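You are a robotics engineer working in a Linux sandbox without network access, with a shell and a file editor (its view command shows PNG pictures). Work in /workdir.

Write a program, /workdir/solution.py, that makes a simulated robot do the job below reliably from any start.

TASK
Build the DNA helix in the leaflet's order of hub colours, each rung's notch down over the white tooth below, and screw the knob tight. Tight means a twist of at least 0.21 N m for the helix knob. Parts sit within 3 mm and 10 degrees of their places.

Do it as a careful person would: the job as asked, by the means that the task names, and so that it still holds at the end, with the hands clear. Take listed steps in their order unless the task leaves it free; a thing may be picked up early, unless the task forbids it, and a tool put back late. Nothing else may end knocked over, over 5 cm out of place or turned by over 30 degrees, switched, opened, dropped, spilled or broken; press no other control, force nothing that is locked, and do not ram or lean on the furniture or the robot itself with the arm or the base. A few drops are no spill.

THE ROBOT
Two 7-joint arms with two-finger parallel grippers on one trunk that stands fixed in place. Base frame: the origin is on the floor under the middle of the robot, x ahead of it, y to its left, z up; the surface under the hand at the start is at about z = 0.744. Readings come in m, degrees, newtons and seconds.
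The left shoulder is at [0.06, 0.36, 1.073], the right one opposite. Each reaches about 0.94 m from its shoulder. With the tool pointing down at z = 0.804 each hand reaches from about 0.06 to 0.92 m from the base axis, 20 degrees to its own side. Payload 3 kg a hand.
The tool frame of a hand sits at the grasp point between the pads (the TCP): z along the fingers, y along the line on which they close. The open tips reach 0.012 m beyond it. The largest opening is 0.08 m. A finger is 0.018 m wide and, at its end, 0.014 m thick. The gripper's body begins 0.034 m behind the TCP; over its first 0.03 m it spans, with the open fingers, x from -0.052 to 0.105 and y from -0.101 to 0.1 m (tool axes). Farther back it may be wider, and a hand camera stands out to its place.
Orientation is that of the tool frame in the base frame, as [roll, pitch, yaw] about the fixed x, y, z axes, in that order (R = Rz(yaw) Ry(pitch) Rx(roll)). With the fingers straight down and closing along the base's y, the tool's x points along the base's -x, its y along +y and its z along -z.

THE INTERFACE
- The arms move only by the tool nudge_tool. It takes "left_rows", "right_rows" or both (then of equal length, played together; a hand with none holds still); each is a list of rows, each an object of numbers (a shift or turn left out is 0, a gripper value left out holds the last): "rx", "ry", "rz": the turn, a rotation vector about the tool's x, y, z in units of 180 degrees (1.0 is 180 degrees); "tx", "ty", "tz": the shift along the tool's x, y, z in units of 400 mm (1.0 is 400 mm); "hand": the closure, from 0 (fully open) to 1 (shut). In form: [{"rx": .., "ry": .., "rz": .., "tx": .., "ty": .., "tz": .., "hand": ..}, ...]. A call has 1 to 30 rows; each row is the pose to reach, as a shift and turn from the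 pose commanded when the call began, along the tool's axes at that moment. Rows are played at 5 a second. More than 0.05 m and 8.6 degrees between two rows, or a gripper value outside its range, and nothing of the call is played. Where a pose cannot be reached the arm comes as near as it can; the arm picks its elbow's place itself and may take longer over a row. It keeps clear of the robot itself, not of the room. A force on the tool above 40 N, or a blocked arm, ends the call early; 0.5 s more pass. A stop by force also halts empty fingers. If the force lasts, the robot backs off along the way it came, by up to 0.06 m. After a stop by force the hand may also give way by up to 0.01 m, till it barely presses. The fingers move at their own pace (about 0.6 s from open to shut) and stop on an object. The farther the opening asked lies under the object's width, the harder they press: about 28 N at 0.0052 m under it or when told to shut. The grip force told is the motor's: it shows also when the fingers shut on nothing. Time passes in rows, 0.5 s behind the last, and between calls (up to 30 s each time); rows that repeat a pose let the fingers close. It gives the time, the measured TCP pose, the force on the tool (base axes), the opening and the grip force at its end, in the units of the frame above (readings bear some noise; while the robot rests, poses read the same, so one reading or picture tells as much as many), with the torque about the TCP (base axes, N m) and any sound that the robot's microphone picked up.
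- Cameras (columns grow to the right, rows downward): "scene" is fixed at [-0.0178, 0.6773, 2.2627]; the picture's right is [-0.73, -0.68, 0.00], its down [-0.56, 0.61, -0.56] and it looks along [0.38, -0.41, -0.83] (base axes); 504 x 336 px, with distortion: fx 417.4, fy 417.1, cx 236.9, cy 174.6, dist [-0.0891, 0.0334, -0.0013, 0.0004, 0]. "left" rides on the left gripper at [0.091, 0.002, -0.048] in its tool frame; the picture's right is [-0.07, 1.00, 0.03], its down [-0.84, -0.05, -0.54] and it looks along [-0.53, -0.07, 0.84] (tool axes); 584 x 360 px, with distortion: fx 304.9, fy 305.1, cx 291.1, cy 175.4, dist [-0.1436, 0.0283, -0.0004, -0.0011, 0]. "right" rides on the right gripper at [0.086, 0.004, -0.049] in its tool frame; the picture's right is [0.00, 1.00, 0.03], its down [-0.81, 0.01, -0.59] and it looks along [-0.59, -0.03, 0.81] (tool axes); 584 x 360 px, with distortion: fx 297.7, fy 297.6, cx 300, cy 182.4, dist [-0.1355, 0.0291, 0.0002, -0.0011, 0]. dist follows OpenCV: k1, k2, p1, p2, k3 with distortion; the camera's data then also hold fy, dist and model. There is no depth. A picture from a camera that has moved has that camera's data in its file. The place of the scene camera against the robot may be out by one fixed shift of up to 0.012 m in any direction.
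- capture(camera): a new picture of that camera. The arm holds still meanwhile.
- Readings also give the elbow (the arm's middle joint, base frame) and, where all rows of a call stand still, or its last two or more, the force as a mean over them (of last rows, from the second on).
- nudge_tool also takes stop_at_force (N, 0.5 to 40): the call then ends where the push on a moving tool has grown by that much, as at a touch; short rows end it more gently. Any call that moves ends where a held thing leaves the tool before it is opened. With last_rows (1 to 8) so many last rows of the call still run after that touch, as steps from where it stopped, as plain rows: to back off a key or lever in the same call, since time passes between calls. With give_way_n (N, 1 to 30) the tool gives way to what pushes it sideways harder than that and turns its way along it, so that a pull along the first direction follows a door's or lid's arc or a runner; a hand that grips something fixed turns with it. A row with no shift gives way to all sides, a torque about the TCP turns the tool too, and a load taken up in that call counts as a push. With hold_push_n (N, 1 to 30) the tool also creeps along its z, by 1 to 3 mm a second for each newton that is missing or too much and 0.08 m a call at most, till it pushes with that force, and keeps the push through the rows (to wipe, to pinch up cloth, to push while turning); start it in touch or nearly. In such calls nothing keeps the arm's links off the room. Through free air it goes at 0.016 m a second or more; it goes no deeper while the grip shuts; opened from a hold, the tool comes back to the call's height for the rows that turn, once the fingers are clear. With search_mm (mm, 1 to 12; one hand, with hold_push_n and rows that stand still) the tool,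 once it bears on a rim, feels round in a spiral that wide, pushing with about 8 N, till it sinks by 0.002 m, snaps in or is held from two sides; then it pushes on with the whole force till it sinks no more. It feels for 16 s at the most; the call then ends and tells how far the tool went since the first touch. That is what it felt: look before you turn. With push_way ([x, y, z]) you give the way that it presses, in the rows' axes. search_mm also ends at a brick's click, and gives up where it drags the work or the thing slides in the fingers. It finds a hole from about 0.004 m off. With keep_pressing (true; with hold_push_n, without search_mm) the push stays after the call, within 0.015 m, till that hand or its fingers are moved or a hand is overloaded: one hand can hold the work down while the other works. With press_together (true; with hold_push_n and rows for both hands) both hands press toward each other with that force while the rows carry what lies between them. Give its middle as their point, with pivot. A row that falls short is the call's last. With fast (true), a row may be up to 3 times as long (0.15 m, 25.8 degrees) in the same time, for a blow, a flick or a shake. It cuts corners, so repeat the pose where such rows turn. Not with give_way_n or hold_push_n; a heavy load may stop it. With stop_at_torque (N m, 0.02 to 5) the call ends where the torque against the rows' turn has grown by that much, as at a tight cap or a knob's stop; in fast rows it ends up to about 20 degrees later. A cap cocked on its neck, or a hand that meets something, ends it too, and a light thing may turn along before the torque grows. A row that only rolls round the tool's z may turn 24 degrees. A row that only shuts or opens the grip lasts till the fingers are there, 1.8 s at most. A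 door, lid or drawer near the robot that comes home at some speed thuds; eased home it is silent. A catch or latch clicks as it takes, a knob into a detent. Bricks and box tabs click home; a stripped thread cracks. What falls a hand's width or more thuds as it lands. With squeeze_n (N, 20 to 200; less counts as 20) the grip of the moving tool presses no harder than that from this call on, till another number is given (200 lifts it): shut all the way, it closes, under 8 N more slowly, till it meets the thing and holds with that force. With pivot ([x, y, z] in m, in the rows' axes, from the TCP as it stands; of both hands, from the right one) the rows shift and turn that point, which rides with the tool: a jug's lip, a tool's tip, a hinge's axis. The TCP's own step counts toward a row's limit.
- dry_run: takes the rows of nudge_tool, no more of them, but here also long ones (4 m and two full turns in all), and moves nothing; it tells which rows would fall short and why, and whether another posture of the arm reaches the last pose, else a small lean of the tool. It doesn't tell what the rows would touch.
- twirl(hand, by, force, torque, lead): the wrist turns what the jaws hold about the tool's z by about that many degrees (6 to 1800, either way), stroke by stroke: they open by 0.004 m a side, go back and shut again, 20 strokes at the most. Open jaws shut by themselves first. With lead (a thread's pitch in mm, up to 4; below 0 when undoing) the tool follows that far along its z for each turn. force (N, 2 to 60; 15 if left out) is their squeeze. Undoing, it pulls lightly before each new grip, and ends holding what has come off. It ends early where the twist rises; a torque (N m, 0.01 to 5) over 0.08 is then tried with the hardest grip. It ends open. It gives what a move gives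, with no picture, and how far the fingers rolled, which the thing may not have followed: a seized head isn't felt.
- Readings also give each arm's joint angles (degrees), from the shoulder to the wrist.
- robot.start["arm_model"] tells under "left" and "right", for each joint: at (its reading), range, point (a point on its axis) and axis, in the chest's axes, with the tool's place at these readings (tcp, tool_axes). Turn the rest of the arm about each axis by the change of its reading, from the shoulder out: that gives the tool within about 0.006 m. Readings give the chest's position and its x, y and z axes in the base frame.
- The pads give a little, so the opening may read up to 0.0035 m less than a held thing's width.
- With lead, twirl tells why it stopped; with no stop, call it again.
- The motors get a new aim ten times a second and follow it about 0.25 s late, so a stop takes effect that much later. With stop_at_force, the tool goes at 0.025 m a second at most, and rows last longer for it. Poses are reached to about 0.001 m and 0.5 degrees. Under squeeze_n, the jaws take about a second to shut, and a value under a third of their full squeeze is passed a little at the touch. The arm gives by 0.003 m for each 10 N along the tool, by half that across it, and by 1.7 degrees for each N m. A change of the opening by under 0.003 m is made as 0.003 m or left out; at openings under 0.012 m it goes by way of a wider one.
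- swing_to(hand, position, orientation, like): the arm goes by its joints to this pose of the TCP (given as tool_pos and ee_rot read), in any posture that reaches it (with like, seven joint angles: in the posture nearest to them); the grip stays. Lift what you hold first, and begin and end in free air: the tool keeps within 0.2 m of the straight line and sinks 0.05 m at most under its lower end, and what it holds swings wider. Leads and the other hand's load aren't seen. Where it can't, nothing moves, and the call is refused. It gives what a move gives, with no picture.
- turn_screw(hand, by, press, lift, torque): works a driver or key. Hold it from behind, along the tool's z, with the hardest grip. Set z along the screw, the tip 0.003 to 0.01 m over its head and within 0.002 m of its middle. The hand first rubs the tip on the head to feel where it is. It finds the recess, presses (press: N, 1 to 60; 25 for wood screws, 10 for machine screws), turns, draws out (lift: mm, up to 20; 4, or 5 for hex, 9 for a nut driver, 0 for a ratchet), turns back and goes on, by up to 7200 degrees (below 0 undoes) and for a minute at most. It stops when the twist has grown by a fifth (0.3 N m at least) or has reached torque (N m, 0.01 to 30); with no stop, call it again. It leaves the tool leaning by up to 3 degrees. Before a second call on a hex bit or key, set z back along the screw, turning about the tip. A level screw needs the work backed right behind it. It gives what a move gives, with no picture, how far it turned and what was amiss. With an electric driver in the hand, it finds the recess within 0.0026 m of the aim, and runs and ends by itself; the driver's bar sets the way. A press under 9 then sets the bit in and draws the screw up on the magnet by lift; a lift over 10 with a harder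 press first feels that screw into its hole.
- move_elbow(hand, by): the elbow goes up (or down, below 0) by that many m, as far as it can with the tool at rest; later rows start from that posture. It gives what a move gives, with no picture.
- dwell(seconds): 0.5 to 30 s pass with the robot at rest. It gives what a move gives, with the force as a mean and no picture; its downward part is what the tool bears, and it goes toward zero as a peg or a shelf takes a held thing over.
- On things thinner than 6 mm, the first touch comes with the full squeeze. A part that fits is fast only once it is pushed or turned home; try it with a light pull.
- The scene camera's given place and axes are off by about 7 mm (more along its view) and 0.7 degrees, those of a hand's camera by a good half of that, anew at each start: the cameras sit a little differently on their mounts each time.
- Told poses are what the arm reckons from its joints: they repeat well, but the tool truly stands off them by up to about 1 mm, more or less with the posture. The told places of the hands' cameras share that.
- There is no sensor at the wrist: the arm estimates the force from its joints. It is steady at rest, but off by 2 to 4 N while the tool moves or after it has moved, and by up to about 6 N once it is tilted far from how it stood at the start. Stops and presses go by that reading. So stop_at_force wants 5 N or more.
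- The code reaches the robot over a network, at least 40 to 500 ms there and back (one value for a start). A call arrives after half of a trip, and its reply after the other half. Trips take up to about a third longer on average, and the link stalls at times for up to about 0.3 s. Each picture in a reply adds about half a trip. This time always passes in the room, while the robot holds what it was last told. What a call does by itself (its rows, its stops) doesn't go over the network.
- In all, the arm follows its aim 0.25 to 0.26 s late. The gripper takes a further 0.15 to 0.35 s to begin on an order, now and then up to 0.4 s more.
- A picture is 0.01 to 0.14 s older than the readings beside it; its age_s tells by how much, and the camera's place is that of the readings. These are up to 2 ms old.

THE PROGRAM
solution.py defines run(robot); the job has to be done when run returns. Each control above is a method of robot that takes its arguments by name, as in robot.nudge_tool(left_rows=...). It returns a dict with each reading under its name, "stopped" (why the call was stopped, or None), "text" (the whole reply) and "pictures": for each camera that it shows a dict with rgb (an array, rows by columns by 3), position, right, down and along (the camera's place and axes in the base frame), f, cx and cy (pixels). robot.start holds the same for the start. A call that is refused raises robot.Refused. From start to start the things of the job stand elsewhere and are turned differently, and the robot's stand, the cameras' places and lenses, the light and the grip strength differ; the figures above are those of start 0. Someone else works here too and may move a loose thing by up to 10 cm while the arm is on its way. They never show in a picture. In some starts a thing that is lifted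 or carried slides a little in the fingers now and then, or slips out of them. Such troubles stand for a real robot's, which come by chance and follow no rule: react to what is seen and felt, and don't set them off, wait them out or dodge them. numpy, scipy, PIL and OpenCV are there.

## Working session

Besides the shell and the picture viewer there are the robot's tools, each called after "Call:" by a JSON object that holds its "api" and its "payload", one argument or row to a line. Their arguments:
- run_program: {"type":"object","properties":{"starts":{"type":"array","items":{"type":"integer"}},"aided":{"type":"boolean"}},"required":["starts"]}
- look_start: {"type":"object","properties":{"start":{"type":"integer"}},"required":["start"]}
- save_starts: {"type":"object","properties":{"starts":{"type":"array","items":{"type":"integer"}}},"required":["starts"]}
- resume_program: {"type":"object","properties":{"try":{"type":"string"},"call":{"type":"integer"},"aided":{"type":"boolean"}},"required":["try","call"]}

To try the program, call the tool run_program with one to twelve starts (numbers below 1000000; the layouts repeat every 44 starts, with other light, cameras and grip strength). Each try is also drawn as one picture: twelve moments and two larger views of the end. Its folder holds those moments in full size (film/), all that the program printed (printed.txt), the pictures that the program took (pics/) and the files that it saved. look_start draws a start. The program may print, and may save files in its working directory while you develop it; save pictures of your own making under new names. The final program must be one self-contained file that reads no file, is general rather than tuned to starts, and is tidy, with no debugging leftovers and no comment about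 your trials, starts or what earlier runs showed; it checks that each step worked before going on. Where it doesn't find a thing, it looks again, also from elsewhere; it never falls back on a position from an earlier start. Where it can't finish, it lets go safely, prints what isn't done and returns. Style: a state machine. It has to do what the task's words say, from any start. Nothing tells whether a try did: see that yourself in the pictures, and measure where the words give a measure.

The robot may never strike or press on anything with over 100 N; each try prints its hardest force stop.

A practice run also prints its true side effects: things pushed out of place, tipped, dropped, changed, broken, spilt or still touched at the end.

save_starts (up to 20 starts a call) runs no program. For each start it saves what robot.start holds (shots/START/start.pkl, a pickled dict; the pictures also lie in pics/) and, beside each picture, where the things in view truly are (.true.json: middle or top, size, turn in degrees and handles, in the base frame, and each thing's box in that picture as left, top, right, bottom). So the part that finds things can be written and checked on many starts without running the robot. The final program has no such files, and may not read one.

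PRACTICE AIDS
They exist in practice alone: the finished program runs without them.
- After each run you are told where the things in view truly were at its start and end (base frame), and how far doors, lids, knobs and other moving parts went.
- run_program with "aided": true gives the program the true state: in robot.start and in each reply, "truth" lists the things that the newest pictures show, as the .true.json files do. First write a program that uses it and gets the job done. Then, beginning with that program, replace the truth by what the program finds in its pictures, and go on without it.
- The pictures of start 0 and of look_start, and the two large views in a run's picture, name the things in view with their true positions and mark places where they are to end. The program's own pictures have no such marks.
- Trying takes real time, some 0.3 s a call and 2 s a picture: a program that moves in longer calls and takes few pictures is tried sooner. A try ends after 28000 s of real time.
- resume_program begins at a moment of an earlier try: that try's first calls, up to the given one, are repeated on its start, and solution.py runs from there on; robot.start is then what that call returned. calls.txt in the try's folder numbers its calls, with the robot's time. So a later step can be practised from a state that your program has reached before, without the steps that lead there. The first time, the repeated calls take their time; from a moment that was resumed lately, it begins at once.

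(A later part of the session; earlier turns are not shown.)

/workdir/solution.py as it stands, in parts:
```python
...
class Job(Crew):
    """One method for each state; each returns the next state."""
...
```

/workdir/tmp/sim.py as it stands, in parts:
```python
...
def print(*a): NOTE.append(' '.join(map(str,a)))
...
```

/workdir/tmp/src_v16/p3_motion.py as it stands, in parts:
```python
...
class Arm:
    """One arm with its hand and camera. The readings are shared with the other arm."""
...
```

```bash
cd /workdir; sed -n 1545,1712p solution.py; sed -n 2078,2155p solution.py; grep -n "\.hang(\|def floor\|def ceiling\|def clearance\|def skyline" solution.py; ls src; cat mk.sh
```

```text
    def open_hand(self, arm):
        if arm.opening != OPEN:
            arm.spread(OPEN)

    def can_grip(self, arm, grip, thing, obstacles, margin=MARGINS[0]):
        """Whether the hand can come straight down to this grip, and go up again. A pose that
        has failed is not tried twice."""
        pose = arm.unwound(grip.on(thing))
        tips = pose.p[2] - np.abs(pose.frame.R[2]) @ (0.009, 0.0, 0.012)
        other = self.other(arm)
        return (tips > self.room.table and arm.reaches(pose, 0.002)
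                and all(pose.frame.offset(failed.frame) > 0.005 for failed in arm.failed_poses)
                and all(obstacles.clearance(arm, pose.shifted(UP * rise), grip.opening) > margin
                        for rise in (0.0, 0.012, 0.025, ABOVE, CARRY))
                and not self.room.wall_between(pose, grip.opening)
                and arm.apart(pose, other, self.parking(other)) > 0.07)

    def missed_before(self, place):
        """Whether a last look has missed a thing here that was then found here after all."""
        return any(np.linalg.norm(place - missed) < 0.003 for missed in self.missed_at)

    def still_there(self, arm, thing):
        """A last look before the grip. It cannot judge a rung that lies askew."""
        if thing.roll or self.missed_before(thing.p):
            return True
        fit = fit_thing([arm.view()], parts_of(thing), placed(thing.p, thing.yaw),
                        flat_spread(0.003, 3.0))
        if fit.seen > 40 and (fit.support < 0.25 or gap(fit.frame.p, thing.p) > 0.005):
            self.missed_at.append(thing.p)
            return False
        return True

    def pick_up(self, arm, grip, thing):
        """Grips the thing, draws it from under the stack if need be, and lifts it. False if it
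        is no longer where it was seen. The pose counts as failed until the fingers hold."""
        pose = arm.unwound(grip.on(thing))
        arm.failed_poses.append(pose)
        arm.spread(grip.opening)
        self.travel(arm, pose.shifted(UP * ABOVE), within=0.001)
        if not self.still_there(arm, thing):
            arm.failed_poses.pop()
            return False
        arm.move(pose.shifted(UP * 0.026), within=0.001)
        if arm.feel_to(pose) or arm.aim.p[2] - pose.p[2] < 0.0025:
            arm.spread(0.0)
            arm.held, arm.grip, arm.first_grip = thing, grip, grip
        if not arm.holds():
            self.let_go(arm, grip.opening)
            return False
        arm.failed_poses.pop()
        self.room.remove(thing)
        outwards = heading(bearing(thing.p - self.room.stand.p)) * self.room.overhang(thing)
        if outwards.any():
            arm.feel_to(arm.aim.shifted(outwards + UP * 0.005))
        arm.move(arm.aim.shifted(UP * CARRY), step=0.012)
        self.check_hold(arm)
        return True

    def check_hold(self, arm):
        if not arm.holds():
            raise Trouble(f"the {arm.side} hand lost its load")

    def let_go(self, arm, opening):
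        arm.spread(opening)
        arm.held = arm.grip = None
        arm.move(arm.aim.shifted(UP * ABOVE), step=0.012)

    def can_lay(self, arm, grip, thing, obstacles):
        return (obstacles.around(thing).min() > 0.028
                and arm.reaches(arm.unwound(grip.on(thing)), 0.015)
                and self.can_grip(arm, grip, thing, obstacles))

    def put_down(self, arm, target):
        """Lays the held thing down as the target says."""
        pose = arm.unwound(arm.grip.on(target))
        self.travel(arm, pose.shifted(UP * CARRY))
        self.check_hold(arm)
        arm.move(pose.shifted(UP * 0.015), step=0.012)
        arm.feel_to(pose, step=0.0015, force=6.0)
        self.let_go(arm, arm.grip.opening)
        self.room.add(target)

    def layings(self, arm, grip, thing, obstacles, spots=None):
        """Yields ways for the thing to lie on the bare table that suit this grip, best first."""
        for spot, turn in product(self.bare_spots()[:spots], sorted(range(-125, 126, 25), key=abs)):
            yaw = bearing(spot - arm.shoulder) + turn - grip.local.yaw
            target = replace(thing, p=spot, yaw=yaw)
            if self.can_lay(arm, grip, target, obstacles):
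                yield target

    def slide_clear(self, thing):
        """Draws a thing that no grip gets at a little way towards free room and the nearer arm,
        under a light press of the shut fingers."""
        arm, obstacles = self.nearest_first(thing.p)[0], self.room.obstacles(without=thing)

        def at(shift):
            return replace(thing, p=thing.p + shift)

        def merit(shift):
            room = np.minimum(obstacles.around(at(shift)), 0.025)
            return room.min() + room.mean() - 0.4 * max(gap(at(shift).p, arm.shoulder), 0.78)

        tightest = min(obstacles.around(thing).min(), cloud_of(thing)[0, 3]) - 0.0005
        shifts = [shift for shift in np.vstack([heading(YAWS[::4]) * way for way in (0.012, 0.03)])
                  if all(obstacles.around(at(shift * share)).min() > tightest
                         for share in (0.25, 0.5, 0.75, 1.0))]
        for shift, touch in product(sorted(shifts, key=merit, reverse=True)[:8], touches(thing)):
            if all(self.can_grip(arm, touch, way, obstacles) for way in (thing, at(shift))):
                pose = arm.unwound(touch.on(thing))
                arm.spread(0.0)
                self.travel(arm, pose.shifted(UP * ABOVE))
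                arm.move(pose.shifted(UP * 0.012), step=0.012)
                arm.feel_to(pose, step=0.0015, force=6.0)
                arm.play([arm.aim] * 5 + arm.aim.towards(arm.aim.shifted(shift), 0.002, 1.0),
                         hold_push_n=6.0, push_way=(-UP @ pose.frame.R).tolist())
                arm.resume()
                arm.move(arm.aim.shifted(UP * ABOVE), step=0.012)
                return

    def rise(self, arm):
        """Takes the hand straight up till it and its load are clear of everything; an empty one
        goes higher than the rod, wherever that may stand now. A load that has caught on
        something is let down again and left there."""
        obstacles, start = self.room.obstacles(), arm.aim
        least = 0.0 if arm.held else max(self.room.table + ROD_TOP + 0.035 - start.p[2], 0.0)
        for rise in np.arange(least, 0.3, 0.01):
            pose = start.shifted(UP * rise)
            if obstacles.clearance(arm, pose, arm.opening, arm.load()) > 0.012:
                break
        free = arm.feel_to(pose, step=0.005) and arm.reading("wrist_force")[2] > -9.0
        if arm.held and not free:
            arm.feel_to(start)
            self.let_go(arm, arm.grip.opening)

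    def empty_hands(self):
        """Gets both hands clear, and lays what they hold on the table, with the hand leaning
        as it did when it took the thing."""
        for arm in self.arms:
            arm.resume()
            if arm.held and not arm.holds():
                arm.spread(arm.grip.opening)
                arm.held = arm.grip = None
                self.lost_at = arm.aim.p
            self.rise(arm)
        for arm in self.arms:
            if arm.held:
                self.park(self.other(arm))
                arm.grip = arm.first_grip
                target = next(self.layings(arm, arm.grip, arm.held, self.room.obstacles()), None)
                if target is None:
                    raise Trouble("there is no free place on the table")
                self.put_down(arm, target)


# ---------------------------------------------------------------------------- the job
HOVER = 0.008
PROUD, ASKEW, SLACK = 0.0017, 3.5, 3.0
TRUST = 0.7
AIMS = (-0.0003, 0.0007, -0.0012)
TIGHT, SURELY_TIGHT = 0.21, 0.3
OVER_TOOTH, NEARLY_DOWN = 0.0035, 0.0022
PATIENCE = 120
SEARCH = sorted(product(range(-4, 5), range(-2, 3)), key=lambda xy: xy[0] ** 2 + 3 * xy[1] ** 2)
CALIBRATION_STANCES = ((0.28, -70, -20.0), (0.28, -35, 15.0), (0.2, 0, -25.0), (0.26, 0, 22.0),
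                       (0.2, 10, 0.0), (0.24, 45, -15.0), (0.2, 85, 5.0), (0.24, 120, -10.0))
Plan = namedtuple("Plan", "cost arm grip thing target")


                    and np.min(np.linalg.norm(sight[:, None] - spots, axis=2) - hand[:, 3]) > 0.004
                    and next(self.vantages(watcher, hub - UP * 0.03, [stance]), None)):
                yield cost(stance), pose

    def plan_fetch(self, thing, placings, room):
        """How to take the thing: straight to the rod if a placing hand can grip it as it lies,
        else to a place on the table where one can. None if it is out of reach."""
        obstacles, emptied = room.obstacles(), room.obstacles(without=thing)
        level = thing.tipped(0.0).around(thing.middle) if thing.colour else thing.tipped(0.0)

        def ways(arm, grip, margin=MARGINS[0]):
            free = [way for way in (level if thing.fallen else thing).turnings()
                    if self.can_grip(arm, grip, way, obstacles, margin)]
            return sorted(free, key=lambda way: abs(arm.twist(arm.unwound(grip.on(way)))))

        for arm, grip in [] if thing.lean or thing.roll else placings:
            for way in ways(arm, grip):
                return Plan(-1.0, arm, grip, way, None)
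        targets = list(islice(self.layings(*placings[0], level, emptied), 70))
        for margin, grip, arm in product(MARGINS, carrying_grips(bool(thing.colour)),
                                         self.nearest_first(thing.p)):
            for way, target in product(ways(arm, grip, margin)[:1], targets):
                for turned_target in target.turnings():
                    if self.can_lay(arm, grip, turned_target, emptied):
                        return Plan(grip.cost + 10 * MARGINS.index(margin), arm, grip, way,
                                    turned_target)
        return None

    def plan_righting(self, thing):
        """How to take a fallen thing and set it down as near to upright as the hand can turn it."""
        emptied = self.room.obstacles(without=thing)
        holds = [(arm, grip, way) for tilt, arm, way
                 in product(RIGHTING_TILTS, self.nearest_first(thing.p), thing.turnings())
                 for grip in righting_grips(way, tilt) if self.can_grip(arm, grip, way, emptied)]
        for angle, (arm, grip, way) in product(np.arange(0.0, abs(thing.fallen) + 10, 10.0), holds):
            tipped = way.tipped(np.copysign(angle, way.fallen))
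            if min(RIGHTING_TILTS) <= grip.on(tipped).tilt <= max(RIGHTING_TILTS):
                for target in self.layings(arm, grip, tipped, emptied, spots=6):
                    return Plan(0.0, arm, grip, way, target)
        return None

    def can_wait(self, thing, placings):
        """Low for a thing that is easy to take now, or that the growing stack will shut in."""
        later = replace(self.room, stack=[thing] * RUNG_COUNT)
        plans = [self.plan_fetch(thing, placings, room) for room in (self.room, later)]
        cost_now, cost_later = (plan.cost if plan else 40.0 for plan in plans)
        return cost_now - 0.5 * cost_later

    def fetch(self):
        room, goal = self.room, self.place_of(len(self.room.stack))
        placings = self.placings(goal)
        if not placings or self.spare_over(room.stand.p) < 0.0:
            return State.DRAW_NEAR
        things = [thing for thing in (*room.rungs, room.knob)
                  if thing and thing.colour == goal.colour]
        if not things:
            raise Trouble(f"no {goal.name} is to be seen")
        if self.lost_at is None:
            thing = min(things, key=lambda thing: self.can_wait(thing, placings))
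        else:
            thing, self.lost_at = min(things, key=lambda thing: gap(thing.p, self.lost_at)), None
        thing = self.look_at_rung(thing) if thing.colour else self.look_at_knob(thing)
        plan = thing.fallen and self.plan_righting(thing) or self.plan_fetch(thing, placings, room)
        if plan is None:
            self.slide_clear(thing)
            raise Trouble(f"the {goal.name} could not be gripped where it lay")
        self.park(self.other(plan.arm))
        if not self.pick_up(plan.arm, plan.grip, plan.thing):
            raise Trouble(f"the {goal.name} did not come into the hand")
        if plan.target:
            self.put_down(plan.arm, plan.target)
            return State.FETCH
        self.placer = plan.arm
        self.goal = min(goal.turnings(),
                        key=lambda way: self.placing_cost(plan.arm, plan.grip, way))
        return State.ALIGN

    def spare_over(self, foot):
933:    def clearance(self, arm, pose, opening, load=None):
1448:                          for height in (CARRY + arm.hang(via), 0.14, 0.25, 0.33)]
p1_geometry.py
p2_vision.py
p3_motion.py
p4_job.py
#!/bin/bash
# mk.sh [dev] : builds solution.py
cd /workdir; cat src/p1_*.py src/p2_*.py src/p3_*.py src/p4_*.py > solution.py
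if [ "$1" = dev ]; then cat dev.py >> solution.py; [ -n "$2" ] && cat "$2" >> solution.py; fi
python -m py_compile solution.py && wc -l solution.py
```

```bash
cd /workdir; grep -n -B1 "CARRY =\|^ABOVE" tmp/solution_v1[0-6].py; cat runs/061_start8280/printed.txt; cat dev.py | head -80; sed -n 1733,1790p solution.py; for b in 04 05; do for d in runs/${b}?_start*; do echo $d $(stat -c %Y $d/solution.py) $(stat -c %Y $d/printed.txt) $(wc -l < $d/calls.txt); done; done | awk '{split($1,a,"_"); n[a[1]]++; s[a[1]]=s[a[1]] " " int(($3-$2)/60) "m/" $4} END{for(k in n) print k, n[k], s[k]}' | sort
```

```text
tmp/solution_v11.py-1347-# ---------------------------------------------------------------------------- moving about
tmp/solution_v11.py:1348:ABOVE = 0.05
--
tmp/solution_v13.py-1369-# ---------------------------------------------------------------------------- moving about
tmp/solution_v13.py:1370:ABOVE = 0.05
--
tmp/solution_v14.py-1369-# ---------------------------------------------------------------------------- moving about
tmp/solution_v14.py:1370:ABOVE = 0.05
--
tmp/solution_v15.py-1375-# At the carrying height, a rung that swings down in the fingers still clears a tray's rim.
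tmp/solution_v15.py:1376:ABOVE, CARRY = 0.05, 0.075
--
tmp/solution_v16.py-1391-# At the carrying height, a rung that swings down in the fingers still clears a tray's rim.
tmp/solution_v16.py:1392:ABOVE, CARRY = 0.05, 0.075
The leaflet's order: red, blue, green, yellow, yellow, red, green, blue, red, yellow
FETCH: the red rung did not come into the hand
FETCH: the red rung did not come into the hand
FETCH: the blue rung did not come into the hand
FETCH: the green rung did not come into the hand
FETCH: the yellow rung did not come into the hand
FETCH: the yellow rung did not come into the hand
FETCH: the yellow rung did not come into the hand
FETCH: the yellow rung did not come into the hand
FETCH: the yellow rung did not come into the hand
FETCH: the yellow rung did not come into the hand
FETCH: the yellow rung did not come into the hand
FETCH: the yellow rung did not come into the hand
FETCH: the yellow rung did not come into the hand
FETCH: the yellow rung did not come into the hand
FETCH: the red rung did not come into the hand
FETCH: the red rung did not come into the hand
FETCH: the green rung did not come into the hand
FETCH: the blue rung did not come into the hand
FETCH: the yellow rung did not come into the hand
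FETCH: the knob did not come into the hand
FETCH: the knob did not come into the hand
FETCH: the knob did not come into the hand
ALIGN: the knob has slid in the fingers
The helix is built, and the knob took a twist of 0.34 N m.


# ======================= development logging only (never part of the final file)
import pickle, time, traceback, inspect, builtins
np.set_printoptions(precision=4, suppress=True, linewidth=200)
_log = open('log.txt', 'w'); _T = {'truth': [], 'n': 0, 'job': None, 'clock': 0, 'state': ''}
def L(*a):
    _log.write(f"[{_T['n']} {_T['clock']:.0f}s] " + ' '.join(str(x) for x in a) + '\n'); _log.flush()
def print(*a):
    e = __import__('sys').exc_info()[1]
    if e and not isinstance(e, Trouble): L('EXC', traceback.format_exc())
    L('PRINT', *a); builtins.print(f"[{_T['n']}]", *a)
def near_truth(p, name='helix rung'):
    T = [t for t in _T['truth'] if t['name'] == name]
    return min(T, key=lambda t: np.linalg.norm(np.array(t['centre']) - p - UP * .009)) if T else None
def brief(t): return None if t is None else f"{t['centre']} yaw {t['yaw']} tilt {t['tilt']} z {t['foot_top_z']}"
class Spy:
    def __init__(s, r): s.r = r; s.start = r.start; s.Refused = r.Refused
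    def __getattr__(s, name):
        def f(**k):
            rep = getattr(s.r, name)(**k); _T['n'] += 1
            if rep.get('truth'):
                old = {(t['name'], tuple(t['centre'])) for t in _T['truth']}
                _T['truth'] = rep['truth']
            _T['clock'] = rep.get('clock', _T['clock'])
            if name == 'capture':
                _T['pic'] = _T.get('pic', 0) + 1; L('  capture', k['camera'], _T['pic'])
                if _T['job']:
                    d = _plain(_T['job']); d.update(pic=rep['pictures'][k['camera']], hand=k['camera'], state=_T['state'], who=[f.function for f in inspect.stack()[1:9]])
                    pickle.dump(d, open(f"cap_{_T['n']:04d}_{_T['state']}_{k['camera']}.pkl", 'wb'))
            else:
                h = k.get('hand') or ('left' if 'left_rows' in k else 'right')
                o = {a: b for a, b in k.items() if not a.endswith('rows')}
                L('   ', name[:5], h[0], len(k.get(h + '_rows', [])), o, rep[h + '_tool_pos'], rep[h + '_ee_rot'], 'F', rep[h + '_wrist_force'], 'T', rep[h + '_torque'], 'op', rep[h + '_opening'], 'J', [round(x) for x in rep[h + '_joint angles']], ('STOP ' + rep['stopped'][:90]) if rep['stopped'] else '', [(t['yaw']) for n in ('helix knob', 'helix stand') for t in _T['truth'] if t['name'] == n] if _T['state'] == 'tighten' else '')
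                extra = [l for l in rep['text'].split('\n') if l and not l.startswith(('left', 'right', 'clock', 'chest', 'truth'))]
                if extra and (name != 'nudge_tool' or any(w in rep['text'] for w in ('sound', 'short', 'heard', 'sank'))): L('     TEXT', ' | '.join(extra)[:500])
            return rep
        return f
def spy_on(owner, name, after):
    real = owner[name] if isinstance(owner, dict) else getattr(owner, name)
    def f(*a, **k):
        r = real(*a, **k)
        try: after(r, *a, **k)
        except Exception: L('logfail', name, traceback.format_exc(limit=2))
        return r
    if isinstance(owner, dict): owner[name] = f
    else: setattr(owner, name, f)
def _state(name):
    real = getattr(Job, name)
    def f(self):
        _T['job'] = self; _T['state'] = name; L('STATE', name, 'level', len(self.room.stack))
        try: pickle.dump(_plain(self), open(f"st_{_T['n']:04d}_{name}.pkl", 'wb'))
        except Exception: L('nopickle', traceback.format_exc(limit=1))
        return real(self)
    setattr(Job, name, f)
def _enc(v):
    if isinstance(v, State): return ('State', v.name)
    if isinstance(v, Arm): return ('Arm', v.side)
    if isinstance(v, Frame): return ('Frame', v.R, v.p)
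    if isinstance(v, Pose): return ('Pose', v.p, v.yaw, v.tilt, v.roll)
    if isinstance(v, Thing): return ('Thing', {k: _enc(x) for k, x in v.__dict__.items()})
    if isinstance(v, Grip): return ('Grip', {k: _enc(x) for k, x in v.__dict__.items()})
    if isinstance(v, Room): return ('Room', {k: _enc(x) for k, x in v.__dict__.items()})
    if isinstance(v, (list, deque)): return [_enc(x) for x in v]
    return v
def _plain(job):
    return {'job': {k: _enc(v) for k, v in job.__dict__.items() if k not in ('arms', 'survey_shots')},
            'arms': [{k: _enc(v) for k, v in a.__dict__.items() if k not in ('robot', 'readings')} for a in job.arms],
            'readings': {k: v for k, v in job.arms[0].readings.items() if k.startswith(('left_', 'right_', 'chest'))}, 'truth': _T['truth']}
for _s in State:
    if hasattr(Job, _s.name.lower()): _state(_s.name.lower())
G = globals()
def _stock(r, job, shots):
    R = job.room
    L('stock', r, len(R.rungs), 'rungs', len(R.trays), 'trays; stand', R.stand and R.stand.p, 'knob', R.knob and R.knob.p, 'true', brief(near_truth(np.zeros(3), 'helix knob')))
spy_on(Job, 'take_stock', _stock)
spy_on(Job, 'feel_table', lambda r, job, arm: L('table', arm.side, round(r, 4), brief(near_truth(np.zeros(3), 'helix stand'))))
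spy_on(G, 'fit_mounts', lambda r, s: L('mount', r and [f.p for f in r], Counter(x[0] for x in s)))
spy_on(G, 'read_header', lambda r, *a: L('header', r and (''.join(c[0] for c in r[0]), r[1].p)))
spy_on(G, 'find_tooth', lambda r, v, foot: L('tooth', r, len(v), foot, brief(near_truth(foot, 'helix stand'))))
class Job(Crew):
    """One method for each state; each returns the next state."""

    def __init__(self, robot):
        super().__init__(robot)
        self.calibrated = self.stand_measured = self.stand_yaw_known = False
        self.led_home = self.wary = False
        self.order = self.placer = self.goal = self.entry = self.misfit = self.came_from = None
        self.survey_shots, self.looked_in_vain, self.twists = [], [], []
        self.knob_gap = 0.0
        self.false_starts, self.patience = 0, PATIENCE

    def run(self, state=State.SURVEY):
        """Each step uses up patience, a trouble more of it; each part that is set renews it."""
        while state is not State.DONE:
            self.patience -= 1
            try:
                following = getattr(self, state.name.lower())()
            except (Trouble, ValueError, cv2.error) as trouble:
                print(f"{state.name}: {trouble}")
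                self.patience -= 4
                following = State.DONE if state is State.GIVE_UP else State.RECOVER
            self.came_from, state = state, following
            if self.patience <= 0 and state is not State.DONE:
                state = State.GIVE_UP

    # ---- looking round
    def survey(self):
        room, self.survey_shots = self.room, []
        for x, spread, yaw in ((0.6, 0.235, 0.0), (0.52, 0.15, 25.0), (0.66, 0.2, -20.0)):
            for arm in self.arms:
                for step, tilt in ((-0.04, -18.0), (0.04, -3.0)):
                    place = np.array([x + step, arm.sign * spread - 0.065, room.table + 0.375])
                    self.travel(arm, Pose(place, yaw * arm.sign, tilt))
                    self.open_hand(arm)
                    self.survey_shots.append((arm, arm.snap()))
            if self.take_stock(self.survey_shots):
                break
        if room.stand is None or not room.rungs + room.stack:
            raise Trouble("the kit is not to be seen")
        if not self.calibrated:
            return State.CALIBRATE
        if self.order is None:
            return State.READ
        if not self.stand_measured:
            return State.MEASURE_STAND
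        return self.go_on()

    def go_on(self):
        """A part that is not on the table may be on the rod."""
        room = self.room
        if len(room.rungs) + len(room.stack) < RUNG_COUNT:
            return State.CHECK_RUNG
        if len(room.stack) == RUNG_COUNT and not room.knob:
            return State.CHECK_KNOB
        room.rod_taken = False
        return State.FETCH

runs/040 1  36m/992
runs/041 12  71m/1745 47m/1097 44m/1016 40m/1059 42m/981 48m/1231 41m/1215 45m/1231 42m/1046 60m/1521 45m/1292 42m/937
runs/042 10  34m/929 45m/1835 60m/1427 49m/1495 42m/1002 34m/1043 38m/946 35m/914 33m/946 45m/1153
runs/043 1  55m/1617
runs/044 1  66m/1863
runs/045 1  20m/1782
runs/046 1  66m/1627
runs/047 12  47m/1173 44m/1047 39m/918 41m/980 37m/886 37m/900 38m/967 41m/936 40m/954 38m/867 35m/847 57m/1350
runs/048 1  25m/867
runs/049 9  4m/194 6m/194 6m/225 4m/156 4m/190 4m/193 5m/194 4m/204 5m/207
runs/050 12  50m/1014 40m/995 45m/1007 11m/389 41m/975 44m/1556 43m/1006 40m/1036 41m/937 54m/1281 40m/1048 44m/1013
runs/051 1  73m/2423
runs/052 12  39m/1215 34m/995 37m/1257 19m/771 37m/1144 38m/1066 36m/1058 32m/960 38m/1269 32m/991 33m/1012 33m/1064
runs/053 12  37m/1135 33m/1109 31m/1041 36m/1108 32m/1115 37m/1019 34m/1034 34m/968 29m/890 30m/930 40m/1144 32m/951
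runs/054 12  43m/1115 37m/1691 34m/904 35m/954 40m/952 36m/908 37m/1087 21m/892 37m/1000 38m/958 33m/829 36m/1088
runs/055 1  5m/277
runs/056 1  5m/277
runs/057 1  0m/232
runs/058 1  4m/226
runs/059 1  0m/226
```

```bash
cd /workdir; sed -i 's/^ABOVE, CARRY = 0.05, 0.075$/ABOVE, CARRY = 0.05, 0.095/' src/p3_motion.py && ./mk.sh && cp solution.py tmp/solution_v17.py && diff tmp/solution_v16.py tmp/solution_v17.py
cat >> solution.py <<'E'


# practice only: ends a try after 51 minutes of real time
import time


class OutOfTime(Exception):
    pass


def run(robot):
    began, plain_call = time.monotonic(), Arm.call

    def timed_call(self, control, **arguments):
        if time.monotonic() - began > 51 * 60:
            raise OutOfTime
        return plain_call(self, control, **arguments)

    Arm.call = timed_call
    job = Job(robot)
    try:
        job.run()
    except OutOfTime:
        print(f"CUT OFF by the practice time limit with {len(job.room.stack)} rungs set")
E
python3 -m py_compile solution.py && echo ok; sed -n 1187,1195p solution.py; ls runs | grep -E "start(9001|9048|9095|9142|9189|9236|9283|9330|9377|9424)$"
```

```text
2486 solution.py
ok
    def call(self, control, **arguments):
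        """Runs a control, keeps its readings, and tells why it stopped, if it did."""
        try:
            reply = getattr(self.robot, control)(**arguments)
        except self.robot.Refused as refusal:
            raise Trouble(f"the {self.side} arm refused {control}: {refusal}") from refusal
        self.readings.update(reply)
        return reply["stopped"]
```

```bash
cd /workdir; tail -n +2487 solution.py > tmp/cutoff.py; grep -n "^ABOVE, CARRY" src/*.py; sed -i 's/^ABOVE, CARRY = 0.05, 0.075$/ABOVE, CARRY = 0.05, 0.095/' src/*.py && ./mk.sh && cp solution.py tmp/solution_v17.py; cat tmp/cutoff.py >> solution.py; python3 -m py_compile solution.py && echo ok; diff tmp/solution_v16.py solution.py
```

```text
src/p4_job.py:5:ABOVE, CARRY = 0.05, 0.075
2486 solution.py
ok
1392c1392
< ABOVE, CARRY = 0.05, 0.075
---
> ABOVE, CARRY = 0.05, 0.095
2486a2487,2510
> 
> 
> # practice only: ends a try after 51 minutes of real time
> import time
> 
> 
> class OutOfTime(Exception):
>     pass
> 
> 
> def run(robot):
>     began, plain_call = time.monotonic(), Arm.call
> 
>     def timed_call(self, control, **arguments):
>         if time.monotonic() - began > 51 * 60:
>             raise OutOfTime
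>         return plain_call(self, control, **arguments)
> 
>     Arm.call = timed_call
>     job = Job(robot)
>     try:
>         job.run()
>     except OutOfTime:
>         print(f"CUT OFF by the practice time limit with {len(job.room.stack)} rungs set")
```

Call:
{"api": "run_program", "payload": {
  "starts": [8055,9001,9048,9095,9142,9189,9236,9283,9330,9377,9424]
}}

```text
start 8055: the program ran to its end; ended at 2042 s after 1057 calls; force stops 0; side effects: none; picture: runs/062_start8055/film.png
truly, at the start (base frame, m): helix stand middle [0.746, 0.053, 0.838], turned -11.0 degrees; helix rung middle [0.772, 0.43, 0.756], turned -120.0 degrees; helix rung middle [0.772, -0.268, 0.756], turned -63.0 degrees; helix rung middle [0.667, 0.402, 0.756], turned 98.0 degrees; helix rung middle [0.729, -0.121, 0.756], turned 129.0 degrees; helix rung middle [0.801, -0.114, 0.756], turned -76.0 degrees; helix rung middle [0.819, 0.309, 0.756], turned -82.0 degrees; helix rung middle [0.691, 0.263, 0.756], turned -100.0 degrees; helix rung middle [0.86, -0.072, 0.756], turned -84.0 degrees; helix rung middle [0.831, -0.245, 0.756], turned -68.0 degrees; helix rung middle [0.752, 0.285, 0.756], turned 92.0 degrees; helix knob middle [0.889, -0.2, 0.757], turned -85.0 degrees; left rung tray middle [0.733, 0.348, 0.75], turned -78.0 degrees; right rung tray middle [0.811, -0.174, 0.75], turned -78.0 degrees
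truly, at the end (base frame, m): helix stand middle [0.746, 0.053, 0.838], turned -12.0 degrees; helix rung middle [0.746, 0.053, 0.853], turned 169.0 degrees; helix rung middle [0.746, 0.053, 0.793], turned 22.0 degrees; helix rung middle [0.747, 0.053, 0.868], turned -155.0 degrees; helix rung middle [0.746, 0.053, 0.838], turned 134.0 degrees; helix rung middle [0.746, 0.053, 0.913], turned -47.0 degrees; helix rung middle [0.746, 0.053, 0.778], turned -13.0 degrees; helix rung middle [0.746, 0.053, 0.808], turned 61.0 degrees; helix rung middle [0.746, 0.053, 0.883], turned -119.0 degrees; helix rung middle [0.746, 0.054, 0.898], turned -83.0 degrees; helix rung middle [0.746, 0.053, 0.823], turned 97.0 degrees; helix knob middle [0.746, 0.053, 0.929], turned 93.0 degrees
The leaflet's order: red, blue, green, yellow, yellow, red, green, blue, red, yellow
FETCH: the blue rung did not come into the hand
FETCH: the blue rung could not be gripped where it lay
The helix is built, and the knob took a twist of 0.33 N m.

start 9001: the program ran to its end; ended at 1794 s after 1025 calls; force stops 0; side effects: none; picture: runs/062_start9001/film.png
truly, at the start (base frame, m): helix stand middle [0.683, -0.043, 0.844], turned 119.0 degrees; helix rung middle [0.783, -0.184, 0.762], turned 102.0 degrees; helix rung middle [0.701, -0.193, 0.762], turned 111.0 degrees; helix rung middle [0.844, -0.33, 0.762], turned 122.0 degrees; helix rung middle [0.775, -0.331, 0.762], turned 134.0 degrees; helix rung middle [0.727, 0.317, 0.762], turned -132.0 degrees; helix rung middle [0.734, 0.169, 0.762], turned -67.0 degrees; helix rung middle [0.793, 0.182, 0.762], turned -75.0 degrees; helix rung middle [0.842, -0.128, 0.762], turned -67.0 degrees; helix rung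 middle [0.643, 0.147, 0.762], turned -78.0 degrees; helix rung middle [0.648, 0.319, 0.762], turned -125.0 degrees; helix knob middle [0.911, -0.275, 0.763], turned 30.0 degrees; left rung tray middle [0.717, 0.24, 0.757], turned -85.0 degrees; right rung tray middle [0.808, -0.245, 0.757], turned -67.0 degrees
truly, at the end (base frame, m): helix stand middle [0.684, -0.043, 0.844], turned 119.0 degrees; helix rung middle [0.684, -0.043, 0.784], turned 118.0 degrees; helix rung middle [0.684, -0.043, 0.799], turned 154.0 degrees; helix rung middle [0.684, -0.043, 0.874], turned -27.0 degrees; helix rung middle [0.684, -0.043, 0.919], turned 82.0 degrees; helix rung middle [0.684, -0.043, 0.844], turned -98.0 degrees; helix rung middle [0.684, -0.043, 0.859], turned -63.0 degrees; helix rung middle [0.684, -0.043, 0.814], turned -170.0 degrees; helix rung middle [0.684, -0.043, 0.889], turned 10.0 degrees; helix rung middle [0.684, -0.043, 0.904], turned 45.0 degrees; helix rung middle [0.684, -0.043, 0.829], turned -134.0 degrees; helix knob middle [0.684, -0.043, 0.935], turned -109.0 degrees
The leaflet's order: red, blue, green, yellow, yellow, red, green, blue, red, yellow
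FETCH: the blue rung did not come into the hand
The helix is built, and the knob took a twist of 0.40 N m.

start 9048: the program ran to its end; ended at 1688 s after 841 calls; force stops 0; side effects: none; picture: runs/062_start9048/film.png
truly, at the start (base frame, m): helix stand middle [0.712, 0.026, 0.831], turned 97.0 degrees; helix rung middle [0.656, 0.196, 0.749], turned -78.0 degrees; helix rung middle [0.745, 0.198, 0.749], turned -33.0 degrees; helix rung middle [0.861, -0.169, 0.749], turned 105.0 degrees; helix rung middle [0.777, -0.311, 0.749], turned -90.0 degrees; helix rung middle [0.7, 0.34, 0.749], turned 81.0 degrees; helix rung middle [0.571, 0.118, 0.745], turned 116.0 degrees; helix rung middle [0.611, 0.357, 0.749], turned -72.0 degrees; helix rung middle [0.788, -0.162, 0.749], turned 100.0 degrees; helix rung middle [0.724, -0.181, 0.749], turned 111.0 degrees; helix rung middle [0.713, -0.318, 0.749], turned 83.0 degrees; helix knob middle [0.853, -0.34, 0.75], turned 6.0 degrees; left rung tray middle [0.704, 0.276, 0.744], turned -81.0 degrees; right rung tray middle [0.79, -0.237, 0.744], turned -88.0 degrees
truly, at the end (base frame, m): helix stand middle [0.712, 0.026, 0.831], turned 96.0 degrees; helix rung middle [0.712, 0.025, 0.846], turned -86.0 degrees; helix rung middle [0.712, 0.026, 0.876], turned -15.0 degrees; helix rung middle [0.712, 0.026, 0.861], turned -50.0 degrees; helix rung middle [0.712, 0.026, 0.831], turned -120.0 degrees; helix rung middle [0.712, 0.026, 0.816], turned -157.0 degrees; helix rung middle [0.712, 0.026, 0.891], turned 22.0 degrees; helix rung middle [0.712, 0.026, 0.801], turned 166.0 degrees; helix rung middle [0.712, 0.026, 0.786], turned 130.0 degrees; helix rung middle [0.712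, 0.026, 0.771], turned 94.0 degrees; helix rung middle [0.712, 0.026, 0.906], turned 58.0 degrees; helix knob middle [0.712, 0.026, 0.922], turned -45.0 degrees
The leaflet's order: red, blue, green, yellow, yellow, red, green, blue, red, yellow
FETCH: the red rung did not come into the hand
The helix is built, and the knob took a twist of 0.40 N m.

start 9095: the program ran to its end; ended at 1839 s after 1090 calls; force stops 0; side effects: none; picture: runs/062_start9095/film.png
truly, at the start (base frame, m): helix stand middle [0.721, -0.006, 0.833], turned -66.0 degrees; helix rung middle [0.71, -0.161, 0.751], turned 92.0 degrees; helix rung middle [0.676, -0.338, 0.751], turned 75.0 degrees; helix rung middle [0.776, -0.185, 0.751], turned 92.0 degrees; helix rung middle [0.677, 0.344, 0.751], turned 137.0 degrees; helix rung middle [0.829, -0.183, 0.751], turned 94.0 degrees; helix rung middle [0.756, -0.315, 0.751], turned 87.0 degrees; helix rung middle [0.746, 0.21, 0.751], turned -74.0 degrees; helix rung middle [0.675, 0.196, 0.751], turned 94.0 degrees; helix rung middle [0.587, 0.336, 0.751], turned 133.0 degrees; helix rung middle [0.608, 0.189, 0.751], turned -81.0 degrees; helix knob middle [0.834, -0.373, 0.752], turned -60.0 degrees; left rung tray middle [0.664, 0.256, 0.745], turned -81.0 degrees; right rung tray middle [0.766, -0.26, 0.745], turned -98.0 degrees; helix leaflet middle [0.951, 0.127, 0.87], turned -83.0 degrees
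truly, at the end (base frame, m): helix stand middle [0.721, -0.006, 0.833], turned -66.0 degrees; helix rung middle [0.721, -0.006, 0.892], turned -138.0 degrees; helix rung middle [0.721, -0.006, 0.877], turned -174.0 degrees; helix rung middle [0.721, -0.006, 0.863], turned 150.0 degrees; helix rung middle [0.721, -0.006, 0.833], turned 78.0 degrees; helix rung middle [0.721, -0.007, 0.818], turned 42.0 degrees; helix rung middle [0.722, -0.006, 0.848], turned 114.0 degrees; helix rung middle [0.721, -0.006, 0.803], turned 6.0 degrees; helix rung middle [0.721, -0.007, 0.788], turned -30.0 degrees; helix rung middle [0.721, -0.006, 0.773], turned -66.0 degrees; helix rung middle [0.721, -0.006, 0.907], turned -102.0 degrees; helix knob middle [0.721, -0.006, 0.923], turned -7.0 degrees
The leaflet's order: red, blue, green, yellow, yellow, red, green, blue, red, yellow
FETCH: the left arm was stopped: stopped in row 6 (left hand): the held thing left the tool; the commanded pose is now the measured one
ALIGN: the right arm was stopped: stopped in row 5 (right hand): the held thing left the tool; the commanded pose is now the measured one
FETCH: the yellow rung is not where it was
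The helix is built, and the knob took a twist of 0.36 N m.

start 9142: the program ran to its end; ended at 1848 s after 973 calls; force stops 0; side effects: none; picture: runs/062_start9142/film.png
truly, at the start (base frame, m): helix stand middle [0.59, -0.068, 0.829], turned -165.0 degrees; helix rung middle [0.739, 0.226, 0.747], turned 160.0 degrees; helix rung middle [0.641, 0.26, 0.747], turned 58.0 degrees; helix rung middle [0.58, -0.261, 0.747], turned 85.0 degrees; helix rung middle [0.619, -0.401, 0.747], turned 107.0 degrees; helix rung middle [0.71, 0.056, 0.747], turned -114.0 degrees; helix rung middle [0.648, -0.254, 0.747], turned 77.0 degrees; helix rung middle [0.555, -0.398, 0.747], turned -91.0 degrees; helix rung middle [0.639, 0.106, 0.747], turned -126.0 degrees; helix rung middle [0.716, -0.269, 0.747], turned 89.0 degrees; helix rung middle [0.591, 0.131, 0.747], turned 55.0 degrees; helix knob middle [0.73, -0.457, 0.748], turned -176.0 degrees; right rung tray middle [0.639, -0.334, 0.742], turned -91.0 degrees; left rung tray middle [0.678, 0.166, 0.742], turned -115.0 degrees; helix leaflet middle [0.901, -0.104, 0.866], turned -98.0 degrees
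truly, at the end (base frame, m): helix stand middle [0.591, -0.069, 0.829], turned -167.0 degrees; helix rung middle [0.591, -0.069, 0.844], turned 14.0 degrees; helix rung middle [0.591, -0.069, 0.874], turned 86.0 degrees; helix rung middle [0.591, -0.069, 0.799], turned -95.0 degrees; helix rung middle [0.591, -0.069, 0.814], turned -58.0 degrees; helix rung middle [0.591, -0.069, 0.829], turned -22.0 degrees; helix rung middle [0.591, -0.068, 0.769], turned -166.0 degrees; helix rung middle [0.591, -0.069, 0.859], turned 50.0 degrees; helix rung middle [0.591, -0.069, 0.784], turned -130.0 degrees; helix rung middle [0.591, -0.069, 0.889], turned 122.0 degrees; helix rung middle [0.591, -0.069, 0.904], turned 158.0 degrees; helix knob middle [0.591, -0.069, 0.92], turned 51.0 degrees; right rung tray middle [0.639, -0.334, 0.742], turned -91.0 degrees
The leaflet's order: red, blue, green, yellow, yellow, red, green, blue, red, yellow
FETCH: the green rung did not come into the hand
The helix is built, and the knob took a twist of 0.36 N m.

start 9189: the program ran to its end; ended at 1627 s after 904 calls; force stops 0; side effects: none; picture: runs/062_start9189/film.png
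truly, at the start (base frame, m): helix stand middle [0.563, 0.004, 0.836], turned 88.0 degrees; helix rung middle [0.616, -0.334, 0.754], turned -118.0 degrees; helix rung middle [0.645, 0.148, 0.754], turned 77.0 degrees; helix rung middle [0.68, 0.316, 0.754], turned 102.0 degrees; helix rung middle [0.536, -0.364, 0.754], turned 91.0 degrees; helix rung middle [0.605, -0.205, 0.754], turned 99.0 degrees; helix rung middle [0.715, 0.149, 0.754], turned 81.0 degrees; helix rung middle [0.534, -0.213, 0.754], turned 87.0 degrees; helix rung middle [0.589, 0.324, 0.754], turned -99.0 degrees; helix rung middle [0.683, -0.208, 0.754], turned -110.0 degrees; helix rung middle [0.581, 0.185, 0.754], turned -76.0 degrees; helix knob middle [0.693, -0.354, 0.755], turned 97.0 degrees; right rung tray middle [0.617, -0.298, 0.749], turned -90.0 degrees; left rung tray middle [0.653, 0.227, 0.749], turned -102.0 degrees; helix leaflet middle [0.893, -0.058, 0.873], turned -97.0 degrees
truly, at the end (base frame, m): helix stand middle [0.563, 0.004, 0.836], turned 88.0 degrees; helix rung middle [0.563, 0.004, 0.896], turned 13.0 degrees; helix rung middle [0.563, 0.004, 0.791], turned 123.0 degrees; helix rung middle [0.563, 0.004, 0.806], turned 157.0 degrees; helix rung middle [0.563, 0.004, 0.821], turned -167.0 degrees; helix rung middle [0.564, 0.004, 0.911], turned 49.0 degrees; helix rung middle [0.563, 0.004, 0.776], turned 85.0 degrees; helix rung middle [0.563, 0.004, 0.866], turned -60.0 degrees; helix rung middle [0.563, 0.004, 0.881], turned -23.0 degrees; helix rung middle [0.563, 0.004, 0.851], turned -95.0 degrees; helix rung middle [0.563, 0.004, 0.836], turned -132.0 degrees; helix knob middle [0.563, 0.004, 0.927], turned 116.0 degrees; right rung tray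 middle [0.617, -0.298, 0.749], turned -90.0 degrees
The leaflet's order: red, blue, green, yellow, yellow, red, green, blue, red, yellow
The helix is built, and the knob took a twist of 0.30 N m.

start 9236: the program ran to its end; ended at 1516 s after 847 calls; force stops 0; side effects: none; picture: runs/062_start9236/film.png
truly, at the start (base frame, m): helix stand middle [0.565, -0.114, 0.825], turned 3.0 degrees; helix rung middle [0.627, -0.307, 0.743], turned 82.0 degrees; helix rung middle [0.716, 0.146, 0.743], turned 41.0 degrees; helix rung middle [0.639, 0.046, 0.743], turned 77.0 degrees; helix rung middle [0.512, -0.436, 0.743], turned -92.0 degrees; helix rung middle [0.724, 0.02, 0.743], turned -96.0 degrees; helix rung middle [0.692, -0.342, 0.743], turned 84.0 degrees; helix rung middle [0.606, -0.48, 0.743], turned -128.0 degrees; helix rung middle [0.545, -0.295, 0.743], turned 58.0 degrees; helix rung middle [0.612, 0.194, 0.743], turned -96.0 degrees; helix rung middle [0.582, 0.049, 0.743], turned 73.0 degrees; helix knob middle [0.661, -0.487, 0.744], turned 22.0 degrees; left rung tray middle [0.668, 0.113, 0.738], turned -104.0 degrees; right rung tray middle [0.601, -0.391, 0.738], turned -101.0 degrees; helix leaflet middle [0.875, -0.168, 0.863], turned -99.0 degrees
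truly, at the end (base frame, m): helix stand middle [0.565, -0.114, 0.825], turned 2.0 degrees; helix rung middle [0.565, -0.114, 0.885], turned -71.0 degrees; helix rung middle [0.565, -0.114, 0.78], turned 38.0 degrees; helix rung middle [0.565, -0.114, 0.795], turned 74.0 degrees; helix rung middle [0.565, -0.114, 0.825], turned 146.0 degrees; helix rung middle [0.565, -0.114, 0.9], turned -35.0 degrees; helix rung middle [0.565, -0.114, 0.84], turned -178.0 degrees; helix rung middle [0.565, -0.114, 0.855], turned -142.0 degrees; helix rung middle [0.565, -0.114, 0.87], turned -106.0 degrees; helix rung middle [0.565, -0.114, 0.765], turned 2.0 degrees; helix rung middle [0.565, -0.114, 0.81], turned 110.0 degrees; helix knob middle [0.565, -0.114, 0.916], turned 48.0 degrees; right rung tray middle [0.601, -0.391, 0.738], turned -101.0 degrees
The leaflet's order: red, blue, green, yellow, yellow, red, green, blue, red, yellow
The helix is built, and the knob took a twist of 0.32 N m.

start 9283: the program ran to its end; ended at 1698 s after 979 calls; force stops 0; side effects: none; picture: runs/062_start9283/film.png
truly, at the start (base frame, m): helix stand middle [0.745, -0.167, 0.843], turned -106.0 degrees; helix rung middle [0.765, 0.01, 0.761], turned 99.0 degrees; helix rung middle [0.82, -0.345, 0.761], turned 92.0 degrees; helix rung middle [0.705, -0.012, 0.761], turned -80.0 degrees; helix rung middle [0.693, -0.503, 0.761], turned 82.0 degrees; helix rung middle [0.655, 0.121, 0.761], turned -85.0 degrees; helix rung middle [0.83, 0.036, 0.761], turned 119.0 degrees; helix rung middle [0.764, -0.5, 0.761], turned 88.0 degrees; helix rung middle [0.711, 0.174, 0.761], turned -84.0 degrees; helix rung middle [0.679, -0.35, 0.761], turned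 73.0 degrees; helix rung middle [0.743, -0.362, 0.761], turned -102.0 degrees; helix knob middle [0.842, -0.509, 0.762], turned 173.0 degrees; left rung tray middle [0.735, 0.089, 0.755], turned -73.0 degrees; right rung tray middle [0.748, -0.429, 0.755], turned -85.0 degrees
truly, at the end (base frame, m): helix stand middle [0.745, -0.167, 0.843], turned -106.0 degrees; helix rung middle [0.745, -0.167, 0.857], turned 74.0 degrees; helix rung middle [0.745, -0.167, 0.887], turned 146.0 degrees; helix rung middle [0.745, -0.167, 0.813], turned -33.0 degrees; helix rung middle [0.745, -0.167, 0.842], turned 38.0 degrees; helix rung middle [0.744, -0.167, 0.828], turned 3.0 degrees; helix rung middle [0.745, -0.167, 0.902], turned -178.0 degrees; helix rung middle [0.745, -0.167, 0.872], turned 110.0 degrees; helix rung middle [0.744, -0.167, 0.798], turned -70.0 degrees; helix rung middle [0.745, -0.167, 0.783], turned -106.0 degrees; helix rung middle [0.744, -0.167, 0.917], turned -142.0 degrees; helix knob middle [0.745, -0.167, 0.933], turned 150.0 degrees
The leaflet's order: red, blue, green, yellow, yellow, red, green, blue, red, yellow
ALIGN: the blue rung has slid in the fingers
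FETCH: the green rung did not come into the hand
The helix is built, and the knob took a twist of 0.30 N m.

start 9330: the program ran to its end; ended at 1867 s after 1072 calls; force stops 0; side effects: none; picture: runs/062_start9330/film.png
truly, at the start (base frame, m): helix stand middle [0.649, -0.043, 0.835], turned 25.0 degrees; helix rung middle [0.711, -0.216, 0.753], turned 108.0 degrees; helix rung middle [0.789, -0.219, 0.753], turned 125.0 degrees; helix rung middle [0.741, -0.359, 0.753], turned 97.0 degrees; helix rung middle [0.858, -0.206, 0.753], turned -67.0 degrees; helix rung middle [0.776, 0.193, 0.753], turned 112.0 degrees; helix rung middle [0.8, -0.372, 0.753], turned 97.0 degrees; helix rung middle [0.63, 0.142, 0.753], turned -71.0 degrees; helix rung middle [0.663, 0.302, 0.753], turned -58.0 degrees; helix rung middle [0.591, 0.29, 0.753], turned -67.0 degrees; helix rung middle [0.695, 0.175, 0.753], turned -57.0 degrees; helix knob middle [0.866, -0.299, 0.754], turned 7.0 degrees; left rung tray middle [0.679, 0.221, 0.748], turned -71.0 degrees; right rung tray middle [0.8, -0.281, 0.748], turned -80.0 degrees
truly, at the end (base frame, m): helix stand middle [0.649, -0.043, 0.835], turned 25.0 degrees; helix rung middle [0.649, -0.043, 0.895], turned -48.0 degrees; helix rung middle [0.649, -0.043, 0.88], turned -84.0 degrees; helix rung middle [0.649, -0.043, 0.805], turned 97.0 degrees; helix rung middle [0.649, -0.043, 0.82], turned 133.0 degrees; helix rung middle [0.649, -0.043, 0.835], turned 169.0 degrees; helix rung middle [0.649, -0.043, 0.85], turned -155.0 degrees; helix rung middle [0.649, -0.043, 0.865], turned -120.0 degrees; helix rung middle [0.649, -0.043, 0.79], turned 61.0 degrees; helix rung middle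 [0.649, -0.043, 0.775], turned 25.0 degrees; helix rung middle [0.649, -0.043, 0.91], turned -12.0 degrees; helix knob middle [0.649, -0.043, 0.926], turned -83.0 degrees
The leaflet's order: red, blue, green, yellow, yellow, red, green, blue, red, yellow
FETCH: the right arm was stopped: stopped in row 25 (right hand): the held thing left the tool; the commanded pose is now the measured one
FETCH: the left arm was stopped: stopped in row 5 (left hand): the held thing left the tool; the commanded pose is now the measured one
FETCH: the left arm was stopped: stopped in row 7 (left hand): the held thing left the tool; the commanded pose is now the measured one
The helix is built, and the knob took a twist of 0.35 N m.

start 9377: the program ran to its end; ended at 1944 s after 1007 calls; force stops 0; side effects: none; picture: runs/062_start9377/film.png
truly, at the start (base frame, m): helix stand middle [0.621, -0.133, 0.829], turned 84.0 degrees; helix rung middle [0.714, 0.063, 0.747], turned -88.0 degrees; helix rung middle [0.743, 0.201, 0.747], turned -110.0 degrees; helix rung middle [0.686, 0.243, 0.747], turned -100.0 degrees; helix rung middle [0.69, -0.297, 0.747], turned 99.0 degrees; helix rung middle [0.687, -0.446, 0.747], turned 92.0 degrees; helix rung middle [0.781, 0.081, 0.747], turned 85.0 degrees; helix rung middle [0.615, -0.432, 0.747], turned 118.0 degrees; helix rung middle [0.755, -0.305, 0.747], turned -68.0 degrees; helix rung middle [0.609, -0.301, 0.747], turned -95.0 degrees; helix rung middle [0.653, 0.104, 0.747], turned -112.0 degrees; helix knob middle [0.759, -0.487, 0.748], turned 51.0 degrees; right rung tray middle [0.685, -0.378, 0.741], turned -92.0 degrees; left rung tray middle [0.736, 0.142, 0.741], turned -102.0 degrees
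truly, at the end (base frame, m): helix stand middle [0.621, -0.132, 0.829], turned 83.0 degrees; helix rung middle [0.621, -0.132, 0.844], turned -97.0 degrees; helix rung middle [0.621, -0.132, 0.784], turned 119.0 degrees; helix rung middle [0.621, -0.132, 0.799], turned 155.0 degrees; helix rung middle [0.621, -0.132, 0.903], turned 46.0 degrees; helix rung middle [0.621, -0.132, 0.814], turned -169.0 degrees; helix rung middle [0.621, -0.132, 0.769], turned 82.0 degrees; helix rung middle [0.621, -0.132, 0.859], turned -60.0 degrees; helix rung middle [0.621, -0.132, 0.874], turned -26.0 degrees; helix rung middle [0.621, -0.132, 0.888], turned 10.0 degrees; helix rung middle [0.621, -0.132, 0.829], turned -134.0 degrees; helix knob middle [0.621, -0.132, 0.919], turned 75.0 degrees
The leaflet's order: red, blue, green, yellow, yellow, red, green, blue, red, yellow
FETCH: the right arm was stopped: stopped in row 7 (right hand): the held thing left the tool; the commanded pose is now the measured one
FETCH: the left arm was stopped: stopped in row 9 (left hand): the held thing left the tool; the commanded pose is now the measured one
FETCH: the knob did not come into the hand
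The helix is built, and the knob took a twist of 0.32 N m.

start 9424: the program ran to its end; ended at 1578 s after 900 calls; force stops 0; side effects: none; picture: runs/062_start9424/film.png
truly, at the start (base frame, m): helix stand middle [0.655, -0.095, 0.833], turned 154.0 degrees; helix rung middle [0.571, -0.421, 0.751], turned -92.0 degrees; helix rung middle [0.65, 0.11, 0.751], turned -106.0 degrees; helix rung middle [0.718, 0.089, 0.751], turned 85.0 degrees; helix rung middle [0.583, 0.258, 0.751], turned -96.0 degrees; helix rung middle [0.58, 0.118, 0.751], turned -114.0 degrees; helix rung middle [0.586, -0.265, 0.751], turned -79.0 degrees; helix rung middle [0.646, -0.278, 0.751], turned 109.0 degrees; helix rung middle [0.677, -0.412, 0.751], turned -27.0 degrees; helix rung middle [0.666, 0.27, 0.751], turned 71.0 degrees; helix rung middle [0.727, -0.288, 0.751], turned 96.0 degrees; helix knob middle [0.798, -0.298, 0.748], turned 59.0 degrees; right rung tray middle [0.656, -0.344, 0.746], turned -92.0 degrees; left rung tray middle [0.651, 0.18, 0.746], turned -100.0 degrees
truly, at the end (base frame, m): helix stand middle [0.655, -0.095, 0.833], turned 153.0 degrees; helix rung middle [0.654, -0.095, 0.893], turned 83.0 degrees; helix rung middle [0.655, -0.095, 0.788], turned -170.0 degrees; helix rung middle [0.655, -0.094, 0.803], turned -134.0 degrees; helix rung middle [0.655, -0.095, 0.833], turned -61.0 degrees; helix rung middle [0.655, -0.095, 0.818], turned -97.0 degrees; helix rung middle [0.654, -0.095, 0.848], turned -25.0 degrees; helix rung middle [0.654, -0.095, 0.863], turned 11.0 degrees; helix rung middle [0.655, -0.095, 0.878], turned 47.0 degrees; helix rung middle [0.655, -0.095, 0.773], turned 155.0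 degrees; helix rung middle [0.655, -0.095, 0.908], turned 119.0 degrees; helix knob middle [0.655, -0.095, 0.924], turned 59.0 degrees; right rung tray middle [0.656, -0.344, 0.746], turned -92.0 degrees
The leaflet's order: red, blue, green, yellow, yellow, red, green, blue, red, yellow
The helix is built, and the knob took a twist of 0.35 N m.
```

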